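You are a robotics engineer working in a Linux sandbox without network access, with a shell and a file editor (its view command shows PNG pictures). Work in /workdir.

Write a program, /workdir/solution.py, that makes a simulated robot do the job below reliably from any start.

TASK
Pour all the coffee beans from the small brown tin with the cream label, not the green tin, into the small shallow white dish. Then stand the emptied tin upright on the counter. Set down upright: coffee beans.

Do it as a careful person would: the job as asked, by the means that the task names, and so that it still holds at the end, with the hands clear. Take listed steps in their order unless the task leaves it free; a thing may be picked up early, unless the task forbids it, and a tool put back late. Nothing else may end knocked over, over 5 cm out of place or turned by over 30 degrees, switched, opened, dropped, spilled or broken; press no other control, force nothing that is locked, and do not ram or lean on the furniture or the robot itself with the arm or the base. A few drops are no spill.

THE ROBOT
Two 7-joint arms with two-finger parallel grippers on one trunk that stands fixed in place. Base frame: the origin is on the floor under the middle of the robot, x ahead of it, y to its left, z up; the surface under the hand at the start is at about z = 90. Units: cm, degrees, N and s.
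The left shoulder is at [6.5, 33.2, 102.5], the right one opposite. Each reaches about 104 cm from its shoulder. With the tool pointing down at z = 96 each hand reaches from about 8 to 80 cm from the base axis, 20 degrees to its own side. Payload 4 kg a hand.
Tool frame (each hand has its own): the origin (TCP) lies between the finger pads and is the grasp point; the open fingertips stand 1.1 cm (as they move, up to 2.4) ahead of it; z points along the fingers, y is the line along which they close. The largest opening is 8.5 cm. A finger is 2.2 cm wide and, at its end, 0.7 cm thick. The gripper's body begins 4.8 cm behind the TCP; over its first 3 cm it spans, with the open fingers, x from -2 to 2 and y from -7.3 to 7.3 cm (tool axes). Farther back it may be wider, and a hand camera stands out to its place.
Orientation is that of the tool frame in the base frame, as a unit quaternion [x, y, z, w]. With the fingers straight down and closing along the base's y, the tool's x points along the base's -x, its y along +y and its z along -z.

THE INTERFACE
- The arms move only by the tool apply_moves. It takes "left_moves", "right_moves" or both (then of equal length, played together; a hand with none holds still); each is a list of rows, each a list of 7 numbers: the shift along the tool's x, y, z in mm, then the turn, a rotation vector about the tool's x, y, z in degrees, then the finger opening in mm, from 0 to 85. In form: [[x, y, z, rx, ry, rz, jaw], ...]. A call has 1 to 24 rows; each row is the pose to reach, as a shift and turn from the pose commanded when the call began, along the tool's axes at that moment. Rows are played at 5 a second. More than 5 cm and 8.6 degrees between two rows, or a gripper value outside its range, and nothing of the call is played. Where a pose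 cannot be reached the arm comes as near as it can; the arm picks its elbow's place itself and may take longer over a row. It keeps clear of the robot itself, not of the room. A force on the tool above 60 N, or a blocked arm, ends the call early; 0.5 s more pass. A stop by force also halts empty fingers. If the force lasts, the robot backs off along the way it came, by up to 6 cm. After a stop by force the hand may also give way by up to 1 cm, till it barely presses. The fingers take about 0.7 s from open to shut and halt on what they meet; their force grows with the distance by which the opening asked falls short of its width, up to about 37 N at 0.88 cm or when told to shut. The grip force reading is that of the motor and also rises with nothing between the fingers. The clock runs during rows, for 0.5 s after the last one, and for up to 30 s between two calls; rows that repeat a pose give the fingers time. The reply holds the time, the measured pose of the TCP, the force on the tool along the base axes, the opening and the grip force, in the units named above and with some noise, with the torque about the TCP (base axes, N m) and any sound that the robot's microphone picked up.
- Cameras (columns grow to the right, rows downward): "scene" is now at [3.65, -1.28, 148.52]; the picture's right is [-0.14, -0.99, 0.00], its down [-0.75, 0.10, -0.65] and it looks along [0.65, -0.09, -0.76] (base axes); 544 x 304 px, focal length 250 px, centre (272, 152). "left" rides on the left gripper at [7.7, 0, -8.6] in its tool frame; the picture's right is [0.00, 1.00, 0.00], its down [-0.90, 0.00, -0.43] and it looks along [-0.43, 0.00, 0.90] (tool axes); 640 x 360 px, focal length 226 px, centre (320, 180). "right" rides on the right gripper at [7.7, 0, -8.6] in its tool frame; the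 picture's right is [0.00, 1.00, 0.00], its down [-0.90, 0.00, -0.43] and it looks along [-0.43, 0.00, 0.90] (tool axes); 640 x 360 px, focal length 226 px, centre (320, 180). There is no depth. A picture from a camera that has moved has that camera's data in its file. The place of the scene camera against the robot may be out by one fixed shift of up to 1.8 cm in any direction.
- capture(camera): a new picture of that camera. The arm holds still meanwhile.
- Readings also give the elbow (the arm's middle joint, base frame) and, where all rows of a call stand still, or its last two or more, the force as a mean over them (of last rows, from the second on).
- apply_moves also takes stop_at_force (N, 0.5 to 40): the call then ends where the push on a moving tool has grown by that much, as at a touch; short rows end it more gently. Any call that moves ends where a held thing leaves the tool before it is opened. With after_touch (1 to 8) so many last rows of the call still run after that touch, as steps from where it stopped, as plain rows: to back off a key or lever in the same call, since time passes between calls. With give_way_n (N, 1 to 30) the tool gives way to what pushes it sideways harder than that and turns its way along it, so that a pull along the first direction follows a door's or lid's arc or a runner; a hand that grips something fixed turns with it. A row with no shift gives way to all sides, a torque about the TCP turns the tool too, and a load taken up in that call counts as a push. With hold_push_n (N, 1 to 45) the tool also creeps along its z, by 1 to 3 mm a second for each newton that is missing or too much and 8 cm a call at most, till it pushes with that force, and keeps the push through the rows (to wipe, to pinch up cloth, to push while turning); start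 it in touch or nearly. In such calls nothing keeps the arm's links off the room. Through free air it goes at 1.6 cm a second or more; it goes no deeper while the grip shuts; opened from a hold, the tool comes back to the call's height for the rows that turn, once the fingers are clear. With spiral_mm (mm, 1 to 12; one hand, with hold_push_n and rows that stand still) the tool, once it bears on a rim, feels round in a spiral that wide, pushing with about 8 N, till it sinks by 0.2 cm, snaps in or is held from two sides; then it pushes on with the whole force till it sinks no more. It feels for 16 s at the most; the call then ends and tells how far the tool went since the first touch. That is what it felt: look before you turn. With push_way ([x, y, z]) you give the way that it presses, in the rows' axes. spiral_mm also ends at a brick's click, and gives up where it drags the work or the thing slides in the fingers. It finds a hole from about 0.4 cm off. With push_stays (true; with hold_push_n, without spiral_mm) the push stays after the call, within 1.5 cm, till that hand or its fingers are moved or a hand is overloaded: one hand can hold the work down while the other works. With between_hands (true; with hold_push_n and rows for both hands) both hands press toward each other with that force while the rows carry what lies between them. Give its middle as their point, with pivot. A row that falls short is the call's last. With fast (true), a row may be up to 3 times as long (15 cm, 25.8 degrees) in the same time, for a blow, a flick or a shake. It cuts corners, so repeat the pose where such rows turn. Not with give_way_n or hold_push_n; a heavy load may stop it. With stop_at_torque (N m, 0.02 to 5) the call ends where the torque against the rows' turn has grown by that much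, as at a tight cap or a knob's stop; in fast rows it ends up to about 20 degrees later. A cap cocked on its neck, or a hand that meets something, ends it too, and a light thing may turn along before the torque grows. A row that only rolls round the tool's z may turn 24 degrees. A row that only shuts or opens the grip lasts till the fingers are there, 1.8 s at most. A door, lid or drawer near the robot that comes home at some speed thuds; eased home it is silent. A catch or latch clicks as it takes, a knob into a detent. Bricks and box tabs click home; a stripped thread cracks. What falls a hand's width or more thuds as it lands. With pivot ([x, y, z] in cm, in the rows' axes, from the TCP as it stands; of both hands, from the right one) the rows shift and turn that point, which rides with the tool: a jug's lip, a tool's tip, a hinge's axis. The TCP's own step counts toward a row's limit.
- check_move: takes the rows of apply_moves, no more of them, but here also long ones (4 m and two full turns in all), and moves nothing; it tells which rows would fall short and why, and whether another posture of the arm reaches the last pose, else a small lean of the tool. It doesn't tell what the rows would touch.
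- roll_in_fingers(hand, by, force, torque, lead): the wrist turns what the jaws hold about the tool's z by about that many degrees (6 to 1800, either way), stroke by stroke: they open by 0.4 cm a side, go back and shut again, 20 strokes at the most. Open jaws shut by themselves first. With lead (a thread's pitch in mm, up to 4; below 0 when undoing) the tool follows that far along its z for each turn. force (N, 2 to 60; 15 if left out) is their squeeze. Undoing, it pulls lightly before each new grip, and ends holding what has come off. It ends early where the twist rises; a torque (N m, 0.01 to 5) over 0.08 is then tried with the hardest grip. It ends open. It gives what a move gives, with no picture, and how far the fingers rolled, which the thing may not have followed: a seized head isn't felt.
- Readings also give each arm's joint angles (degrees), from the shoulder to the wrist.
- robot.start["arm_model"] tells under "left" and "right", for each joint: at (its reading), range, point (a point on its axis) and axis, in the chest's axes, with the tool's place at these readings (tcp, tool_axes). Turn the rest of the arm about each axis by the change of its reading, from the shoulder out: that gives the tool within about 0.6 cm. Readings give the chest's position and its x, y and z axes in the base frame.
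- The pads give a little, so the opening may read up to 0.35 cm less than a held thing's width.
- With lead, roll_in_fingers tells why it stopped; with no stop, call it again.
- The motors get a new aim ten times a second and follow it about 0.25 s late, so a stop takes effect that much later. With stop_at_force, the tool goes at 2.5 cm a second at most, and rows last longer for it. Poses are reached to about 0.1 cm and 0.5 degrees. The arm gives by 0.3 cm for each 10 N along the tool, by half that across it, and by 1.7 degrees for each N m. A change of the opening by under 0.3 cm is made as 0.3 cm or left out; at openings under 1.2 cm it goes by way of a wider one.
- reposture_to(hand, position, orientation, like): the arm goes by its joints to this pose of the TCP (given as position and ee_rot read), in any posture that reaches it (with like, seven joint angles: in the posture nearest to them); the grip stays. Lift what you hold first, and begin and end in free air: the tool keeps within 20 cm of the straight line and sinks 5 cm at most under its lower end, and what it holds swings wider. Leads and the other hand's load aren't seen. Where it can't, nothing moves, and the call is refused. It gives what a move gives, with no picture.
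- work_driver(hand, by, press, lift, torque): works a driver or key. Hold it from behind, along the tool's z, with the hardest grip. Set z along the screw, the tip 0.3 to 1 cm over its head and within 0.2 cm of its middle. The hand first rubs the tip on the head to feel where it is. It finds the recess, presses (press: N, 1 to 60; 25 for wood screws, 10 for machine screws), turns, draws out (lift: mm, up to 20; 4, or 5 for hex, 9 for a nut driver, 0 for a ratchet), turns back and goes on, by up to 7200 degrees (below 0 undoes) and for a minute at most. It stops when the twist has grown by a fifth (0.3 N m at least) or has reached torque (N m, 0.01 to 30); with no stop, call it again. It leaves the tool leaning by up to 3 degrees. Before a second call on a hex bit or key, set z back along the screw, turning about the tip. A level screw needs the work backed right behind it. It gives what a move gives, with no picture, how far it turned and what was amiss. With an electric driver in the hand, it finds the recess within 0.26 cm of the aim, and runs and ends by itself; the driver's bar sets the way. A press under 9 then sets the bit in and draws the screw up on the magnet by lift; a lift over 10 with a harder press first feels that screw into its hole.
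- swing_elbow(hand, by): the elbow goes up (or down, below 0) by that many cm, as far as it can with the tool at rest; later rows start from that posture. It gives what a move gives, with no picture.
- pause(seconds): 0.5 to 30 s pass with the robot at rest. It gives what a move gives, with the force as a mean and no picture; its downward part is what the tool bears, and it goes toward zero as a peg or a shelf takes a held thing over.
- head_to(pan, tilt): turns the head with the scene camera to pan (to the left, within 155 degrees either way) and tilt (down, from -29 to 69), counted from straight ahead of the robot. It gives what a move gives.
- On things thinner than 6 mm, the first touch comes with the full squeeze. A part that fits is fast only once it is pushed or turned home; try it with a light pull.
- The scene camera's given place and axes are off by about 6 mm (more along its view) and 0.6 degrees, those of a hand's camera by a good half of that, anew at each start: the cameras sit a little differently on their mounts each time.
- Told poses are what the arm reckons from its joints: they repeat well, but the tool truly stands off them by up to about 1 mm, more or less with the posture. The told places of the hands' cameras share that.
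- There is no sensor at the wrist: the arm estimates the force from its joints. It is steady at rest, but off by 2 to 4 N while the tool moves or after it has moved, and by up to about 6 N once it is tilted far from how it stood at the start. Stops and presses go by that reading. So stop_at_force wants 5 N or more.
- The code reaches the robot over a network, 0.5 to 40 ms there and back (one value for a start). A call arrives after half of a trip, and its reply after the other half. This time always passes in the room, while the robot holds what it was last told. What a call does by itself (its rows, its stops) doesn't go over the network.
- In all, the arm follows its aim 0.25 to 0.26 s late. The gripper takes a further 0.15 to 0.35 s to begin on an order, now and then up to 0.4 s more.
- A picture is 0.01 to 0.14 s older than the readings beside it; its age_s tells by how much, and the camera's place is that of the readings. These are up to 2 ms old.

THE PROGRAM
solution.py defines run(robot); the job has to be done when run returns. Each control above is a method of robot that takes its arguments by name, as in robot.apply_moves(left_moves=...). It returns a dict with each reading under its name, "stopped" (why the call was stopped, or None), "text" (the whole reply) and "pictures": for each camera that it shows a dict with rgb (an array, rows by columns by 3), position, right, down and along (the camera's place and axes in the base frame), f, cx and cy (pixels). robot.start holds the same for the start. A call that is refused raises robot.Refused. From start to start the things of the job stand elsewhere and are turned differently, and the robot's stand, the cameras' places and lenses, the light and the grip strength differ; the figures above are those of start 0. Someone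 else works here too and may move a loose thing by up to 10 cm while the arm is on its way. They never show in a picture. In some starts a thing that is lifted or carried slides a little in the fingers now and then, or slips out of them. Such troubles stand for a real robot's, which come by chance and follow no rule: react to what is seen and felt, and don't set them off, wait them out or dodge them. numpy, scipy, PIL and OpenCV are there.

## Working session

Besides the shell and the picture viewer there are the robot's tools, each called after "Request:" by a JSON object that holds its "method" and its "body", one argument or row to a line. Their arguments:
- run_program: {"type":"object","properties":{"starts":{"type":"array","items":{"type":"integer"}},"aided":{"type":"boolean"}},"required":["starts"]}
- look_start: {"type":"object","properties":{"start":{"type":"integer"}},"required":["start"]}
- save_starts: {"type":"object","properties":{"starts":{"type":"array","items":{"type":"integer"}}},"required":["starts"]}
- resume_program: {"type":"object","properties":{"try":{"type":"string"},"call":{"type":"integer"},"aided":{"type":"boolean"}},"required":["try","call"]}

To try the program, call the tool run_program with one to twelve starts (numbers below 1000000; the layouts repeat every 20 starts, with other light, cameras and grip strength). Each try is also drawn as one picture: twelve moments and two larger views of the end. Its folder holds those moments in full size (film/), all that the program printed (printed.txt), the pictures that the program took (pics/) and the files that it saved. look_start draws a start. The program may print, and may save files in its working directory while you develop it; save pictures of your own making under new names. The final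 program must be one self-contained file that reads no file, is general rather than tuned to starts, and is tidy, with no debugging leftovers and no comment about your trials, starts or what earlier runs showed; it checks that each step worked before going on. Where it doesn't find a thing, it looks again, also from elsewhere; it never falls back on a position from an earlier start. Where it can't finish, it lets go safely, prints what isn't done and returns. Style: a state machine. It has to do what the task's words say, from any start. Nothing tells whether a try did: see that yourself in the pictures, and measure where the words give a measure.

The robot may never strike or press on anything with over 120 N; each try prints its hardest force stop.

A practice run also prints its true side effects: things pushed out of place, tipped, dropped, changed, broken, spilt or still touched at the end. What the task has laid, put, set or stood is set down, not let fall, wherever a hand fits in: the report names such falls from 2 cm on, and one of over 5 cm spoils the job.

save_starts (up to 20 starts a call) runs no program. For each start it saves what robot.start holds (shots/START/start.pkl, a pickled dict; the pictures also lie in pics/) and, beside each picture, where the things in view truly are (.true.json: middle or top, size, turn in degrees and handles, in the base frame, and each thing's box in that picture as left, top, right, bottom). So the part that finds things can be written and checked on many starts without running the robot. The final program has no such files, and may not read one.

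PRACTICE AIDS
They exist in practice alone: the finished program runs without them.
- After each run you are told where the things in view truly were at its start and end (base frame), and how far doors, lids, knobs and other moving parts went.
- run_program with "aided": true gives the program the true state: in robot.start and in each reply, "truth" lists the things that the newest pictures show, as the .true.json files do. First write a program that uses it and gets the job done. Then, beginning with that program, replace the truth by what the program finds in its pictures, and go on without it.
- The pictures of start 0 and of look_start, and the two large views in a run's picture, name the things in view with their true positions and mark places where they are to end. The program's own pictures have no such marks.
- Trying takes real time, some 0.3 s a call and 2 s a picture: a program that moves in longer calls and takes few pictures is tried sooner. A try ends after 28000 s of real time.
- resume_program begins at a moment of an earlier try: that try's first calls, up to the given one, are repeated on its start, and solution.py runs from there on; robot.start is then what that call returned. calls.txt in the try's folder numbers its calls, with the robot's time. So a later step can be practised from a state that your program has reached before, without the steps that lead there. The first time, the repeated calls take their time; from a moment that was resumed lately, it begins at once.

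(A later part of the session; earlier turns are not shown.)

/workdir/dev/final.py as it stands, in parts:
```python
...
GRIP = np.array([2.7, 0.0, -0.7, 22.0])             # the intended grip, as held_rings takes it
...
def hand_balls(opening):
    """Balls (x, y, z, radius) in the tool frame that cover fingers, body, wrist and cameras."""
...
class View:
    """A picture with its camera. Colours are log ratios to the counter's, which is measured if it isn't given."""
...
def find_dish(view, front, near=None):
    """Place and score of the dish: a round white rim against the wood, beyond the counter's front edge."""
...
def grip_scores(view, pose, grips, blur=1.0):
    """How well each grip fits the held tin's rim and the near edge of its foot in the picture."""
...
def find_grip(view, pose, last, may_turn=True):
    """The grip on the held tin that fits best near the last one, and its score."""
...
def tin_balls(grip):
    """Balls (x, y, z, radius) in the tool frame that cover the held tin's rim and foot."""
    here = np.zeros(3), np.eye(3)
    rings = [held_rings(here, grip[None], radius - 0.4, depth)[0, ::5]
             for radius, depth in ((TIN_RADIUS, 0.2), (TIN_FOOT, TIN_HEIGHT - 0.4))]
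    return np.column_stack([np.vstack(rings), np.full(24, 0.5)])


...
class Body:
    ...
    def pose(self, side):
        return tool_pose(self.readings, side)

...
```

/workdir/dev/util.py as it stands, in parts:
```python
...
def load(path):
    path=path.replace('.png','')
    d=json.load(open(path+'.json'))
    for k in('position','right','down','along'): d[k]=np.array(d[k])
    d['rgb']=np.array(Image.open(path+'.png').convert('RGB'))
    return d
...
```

View /tmp/d_c.png

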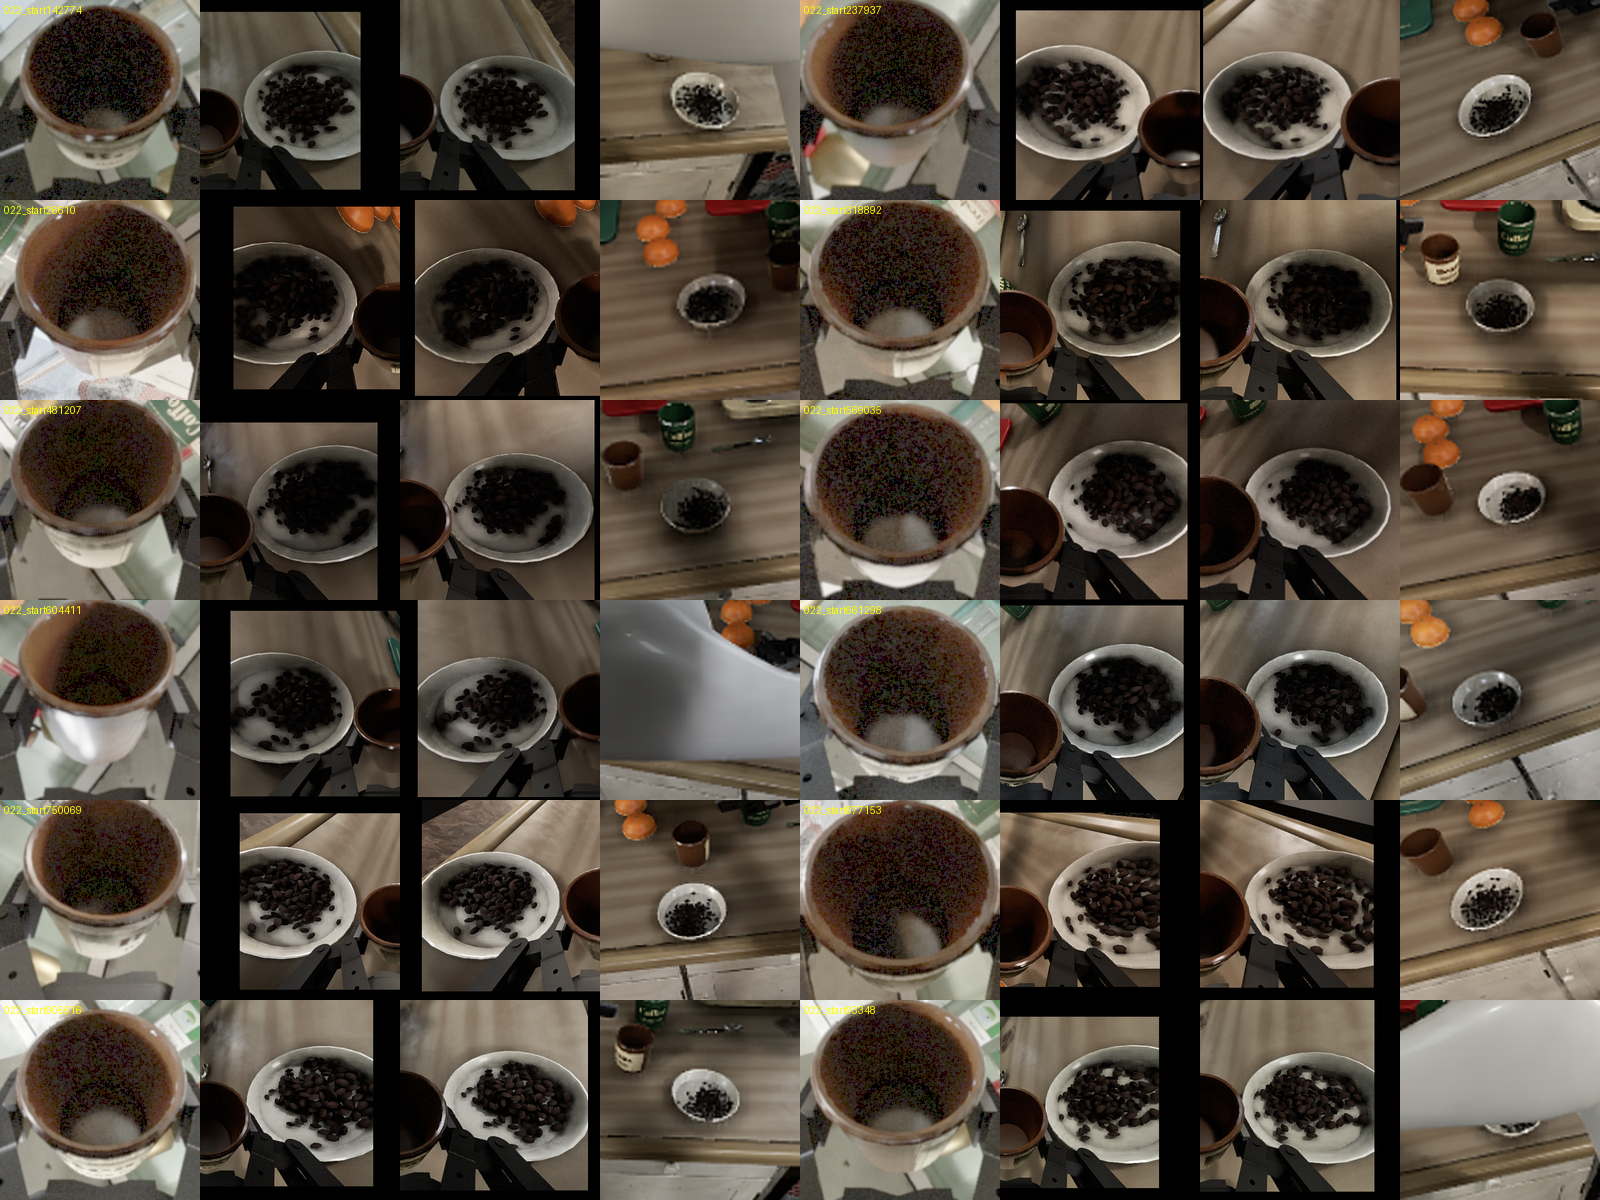

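View /tmp/s26610.png

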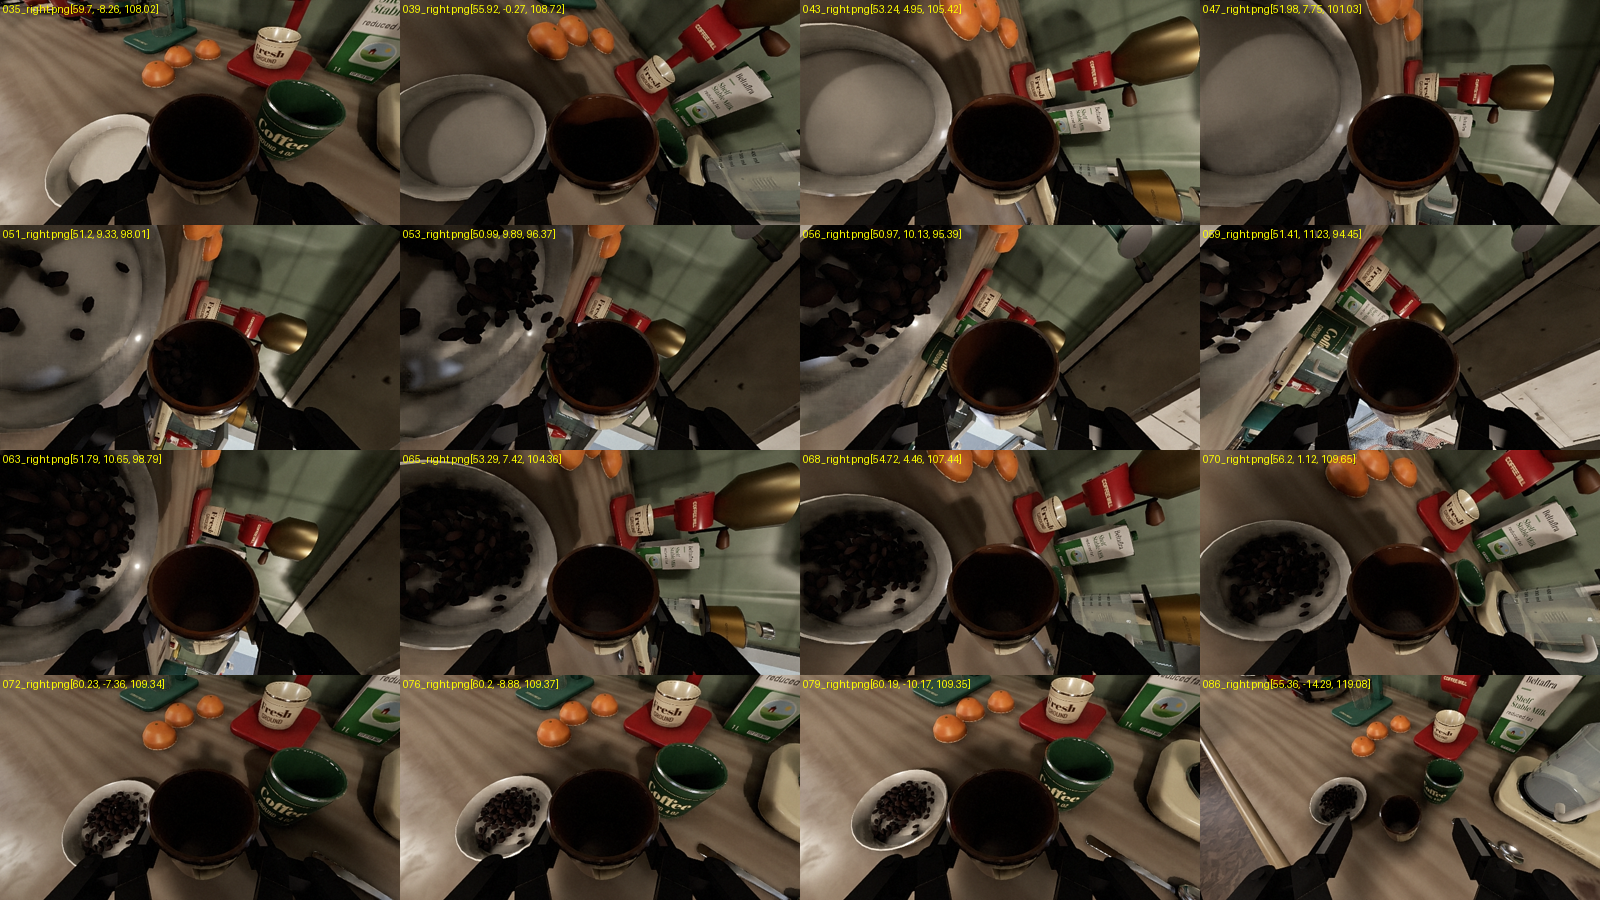

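View /workdir/runs/022_start237937/film.png

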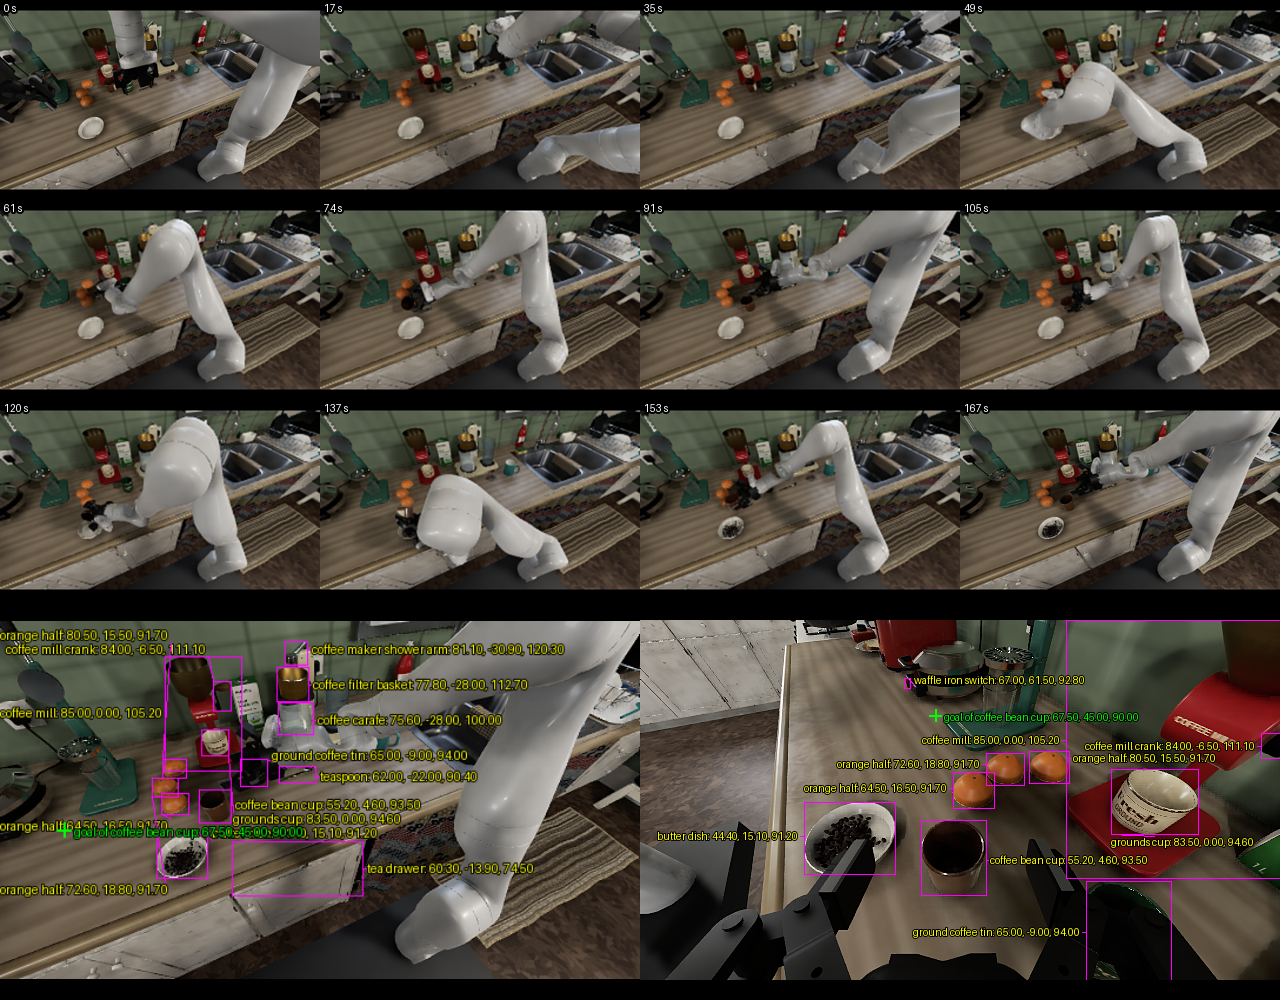

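```bash
cd /workdir/dev && cat > /tmp/one.py <<'E'
import sys, glob, json, os
sys.path.insert(0,'/workdir/dev')
import numpy as np
from PIL import Image
import final as S
from slides import A
run=sys.argv[1]; side=sys.argv[2]; dish=np.array([float(sys.argv[3]),float(sys.argv[4])])
wood=None; last=S.GRIP.copy()
for f in sorted(glob.glob(run+f'/pics/*_{side}.json'))[1:]:
    c=json.load(open(f)); c['rgb']=np.asarray(Image.open(f[:-5]+'.png').convert('RGB'))
    v=S.View(c,None,wood); wood=v.wood
    R=v.axes@A; pose=(v.position-R@np.array([7.7,0,-8.6]),R)
    g,s=S.find_grip(v,pose,last); s0=S.grip_scores(v,pose,last[None])[0]
    held=s>0.6 and v.position[2]<112
    if held: last=g
    d,ds=S.find_dish(v,30,dish)
    balls=np.vstack([S.hand_balls(7),S.tin_balls(last)]); cen=pose[0]+balls[:,:3]@R.T
    aside=np.abs(np.linalg.norm(cen[:,:2]-dish,axis=1)-5.9); gap=np.hypot(aside,cen[:,2]-92.3)-balls[:,3]
    print(os.path.basename(f)[:3],'tcp',pose[0].round(1),'dip %.0f roll %.0f'%(np.degrees(np.arcsin(-R[2,2])),np.degrees(np.arctan2(R[2,1],R[2,0]))),
      'grip',g.round(1) if held else '-','%.2f/%.2f'%(s,s0),'dish',d.round(1),'%.2f'%ds,'gap %.1f ball %d'%(gap.min(),gap.argmin()))
E
python3 /tmp/one.py ../runs/022_start26610 right 58.5 5.8
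```

```text
006 tcp [ 41.1 -24.  121.1] dip 50 roll -0 grip - 0.17/0.09 dish [58.5  5.2] 1.00 gap 36.1 ball 34
016 tcp [ 67.5   4.9 108.1] dip 22 roll 0 grip - 0.24/0.11 dish [58.2  5.8] 0.18 gap 11.7 ball 40
019 tcp [66.3  5.1 97.1] dip 22 roll -0 grip - 0.27/-0.02 dish [58.4  6.2] 0.50 gap 0.7 ball 39
023 tcp [72.8  1.3 94.2] dip 22 roll -0 grip [ 3.   0.3 -1.1 22. ] 0.84/0.41 dish [57.   4.8] 0.00 gap 1.5 ball 14
025 tcp [72.8  1.3 97.6] dip 22 roll -0 grip [ 2.6  0.3 -0.8 21.8] 0.68/0.61 dish [57.   4.8] 0.00 gap 4.7 ball 14
028 tcp [70.4 -0.4 97.7] dip 22 roll 0 grip [ 2.9  0.2 -1.1 22.5] 0.69/0.65 dish [57.   4.8] 0.00 gap 4.8 ball 14
031 tcp [68.2 -1.8 97.7] dip 22 roll 0 grip [ 2.8  0.2 -1.  24.9] 0.72/0.70 dish [58.6  4.8] 0.07 gap 4.2 ball 38
033 tcp [65.7 -3.5 97.8] dip 22 roll -0 grip [ 2.8  0.2 -1.  22.4] 0.76/0.69 dish [58.7  5.9] 0.91 gap 3.6 ball 37
035 tcp [63.6 -5.  97.7] dip 22 roll -0 grip [ 2.8  0.2 -0.9 21.4] 0.68/0.66 dish [58.2  5.8] 0.55 gap 3.6 ball 36
039 tcp [62.5 -2.7 99.5] dip 26 roll 39 grip [ 2.8  0.2 -0.9 23.6] 0.69/0.62 dish [58.6  5.9] 0.99 gap 3.9 ball 7
043 tcp [61.2 -0.5 99.1] dip 23 roll 66 grip [ 2.9  0.2 -0.9 25. ] 0.82/0.74 dish [58.7  5.8] 1.00 gap 2.5 ball 7
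047 tcp [60.6  0.8 98. ] dip 17 roll 86 grip [ 2.8  0.2 -0.9 26.1] 0.85/0.83 dish [59.2  5.8] 0.98 gap 0.7 ball 10
051 tcp [60.1  2.  98.5] dip 10 roll 105 grip [ 2.8  0.2 -0.9 25.1] 0.72/0.70 dish [60.2  5.5] 0.69 gap 0.6 ball 10
053 tcp [59.8  2.8 98.7] dip 6 roll 114 grip [ 2.8  0.2 -0.9 30. ] 0.62/0.58 dish [61.1  6.1] 0.43 gap 0.5 ball 10
056 tcp [59.5  3.5 99.5] dip 1 roll 123 grip [ 2.7  0.3 -0.8 30. ] 0.74/0.72 dish [62.   5.4] 0.60 gap 1.1 ball 10
059 tcp [ 58.4   4.5 100.8] dip -9 roll 132 grip [ 2.6  0.3 -0.8 30. ] 0.71/0.69 dish [64.7  3.8] 0.62 gap 1.9 ball 10
063 tcp [59.5  2.1 98.8] dip 10 roll 102 grip [ 2.9  0.2 -0.9 21.5] 0.79/0.68 dish [59.9  5.5] 0.62 gap 0.6 ball 10
065 tcp [60.5  0.2 98.9] dip 24 roll 74 grip [ 2.9  0.2 -0.9 24.9] 0.77/0.73 dish [59.2  6.1] 0.90 gap 2.4 ball 7
068 tcp [61.1 -1.2 99.7] dip 29 roll 58 grip [ 2.9  0.2 -0.9 24.9] 0.73/0.73 dish [59.   5.7] 0.95 gap 3.4 ball 7
070 tcp [ 61.7  -2.5 100.2] dip 32 roll 41 grip [ 2.9  0.2 -0.9 23.4] 0.70/0.69 dish [58.6  5.8] 0.86 gap 4.3 ball 35
072 tcp [63.  -5.  98.4] dip 30 roll -0 grip [ 2.7  0.3 -0.8 23.8] 0.66/0.57 dish [58.4  5.7] 0.56 gap 3.7 ball 35
076 tcp [63.  -6.6 98.4] dip 30 roll -0 grip [ 2.7  0.3 -0.8 23.8] 0.66/0.66 dish [58.2  5.7] 0.68 gap 5.0 ball 35
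079 tcp [62.9 -7.9 98.4] dip 30 roll 0 grip [ 2.7  0.3 -0.8 23.8] 0.65/0.65 dish [58.4  5.7] 0.73 gap 6.2 ball 35
086 tcp [ 58.1 -12.  108.1] dip 30 roll 0 grip - 0.29/0.04 dish [58.3  5.7] 0.94 gap 14.9 ball 34
```

```bash
cd /workdir && cmp solution.py runs/022_start661298/solution.py && cmp solution.py runs/020_start100/solution.py && echo "same file as tested" && grep -n "^import\|^from" solution.py && cat runs/02[012]_start*/printed.txt | sort | uniq -c
```

```text
same file as tested
6:from collections import Counter
8:import cv2
9:import numpy as np
10:from scipy import ndimage
11:from scipy.spatial.transform import Rotation
     32 Done: the beans are in the dish and the empty tin stands on the counter.
```

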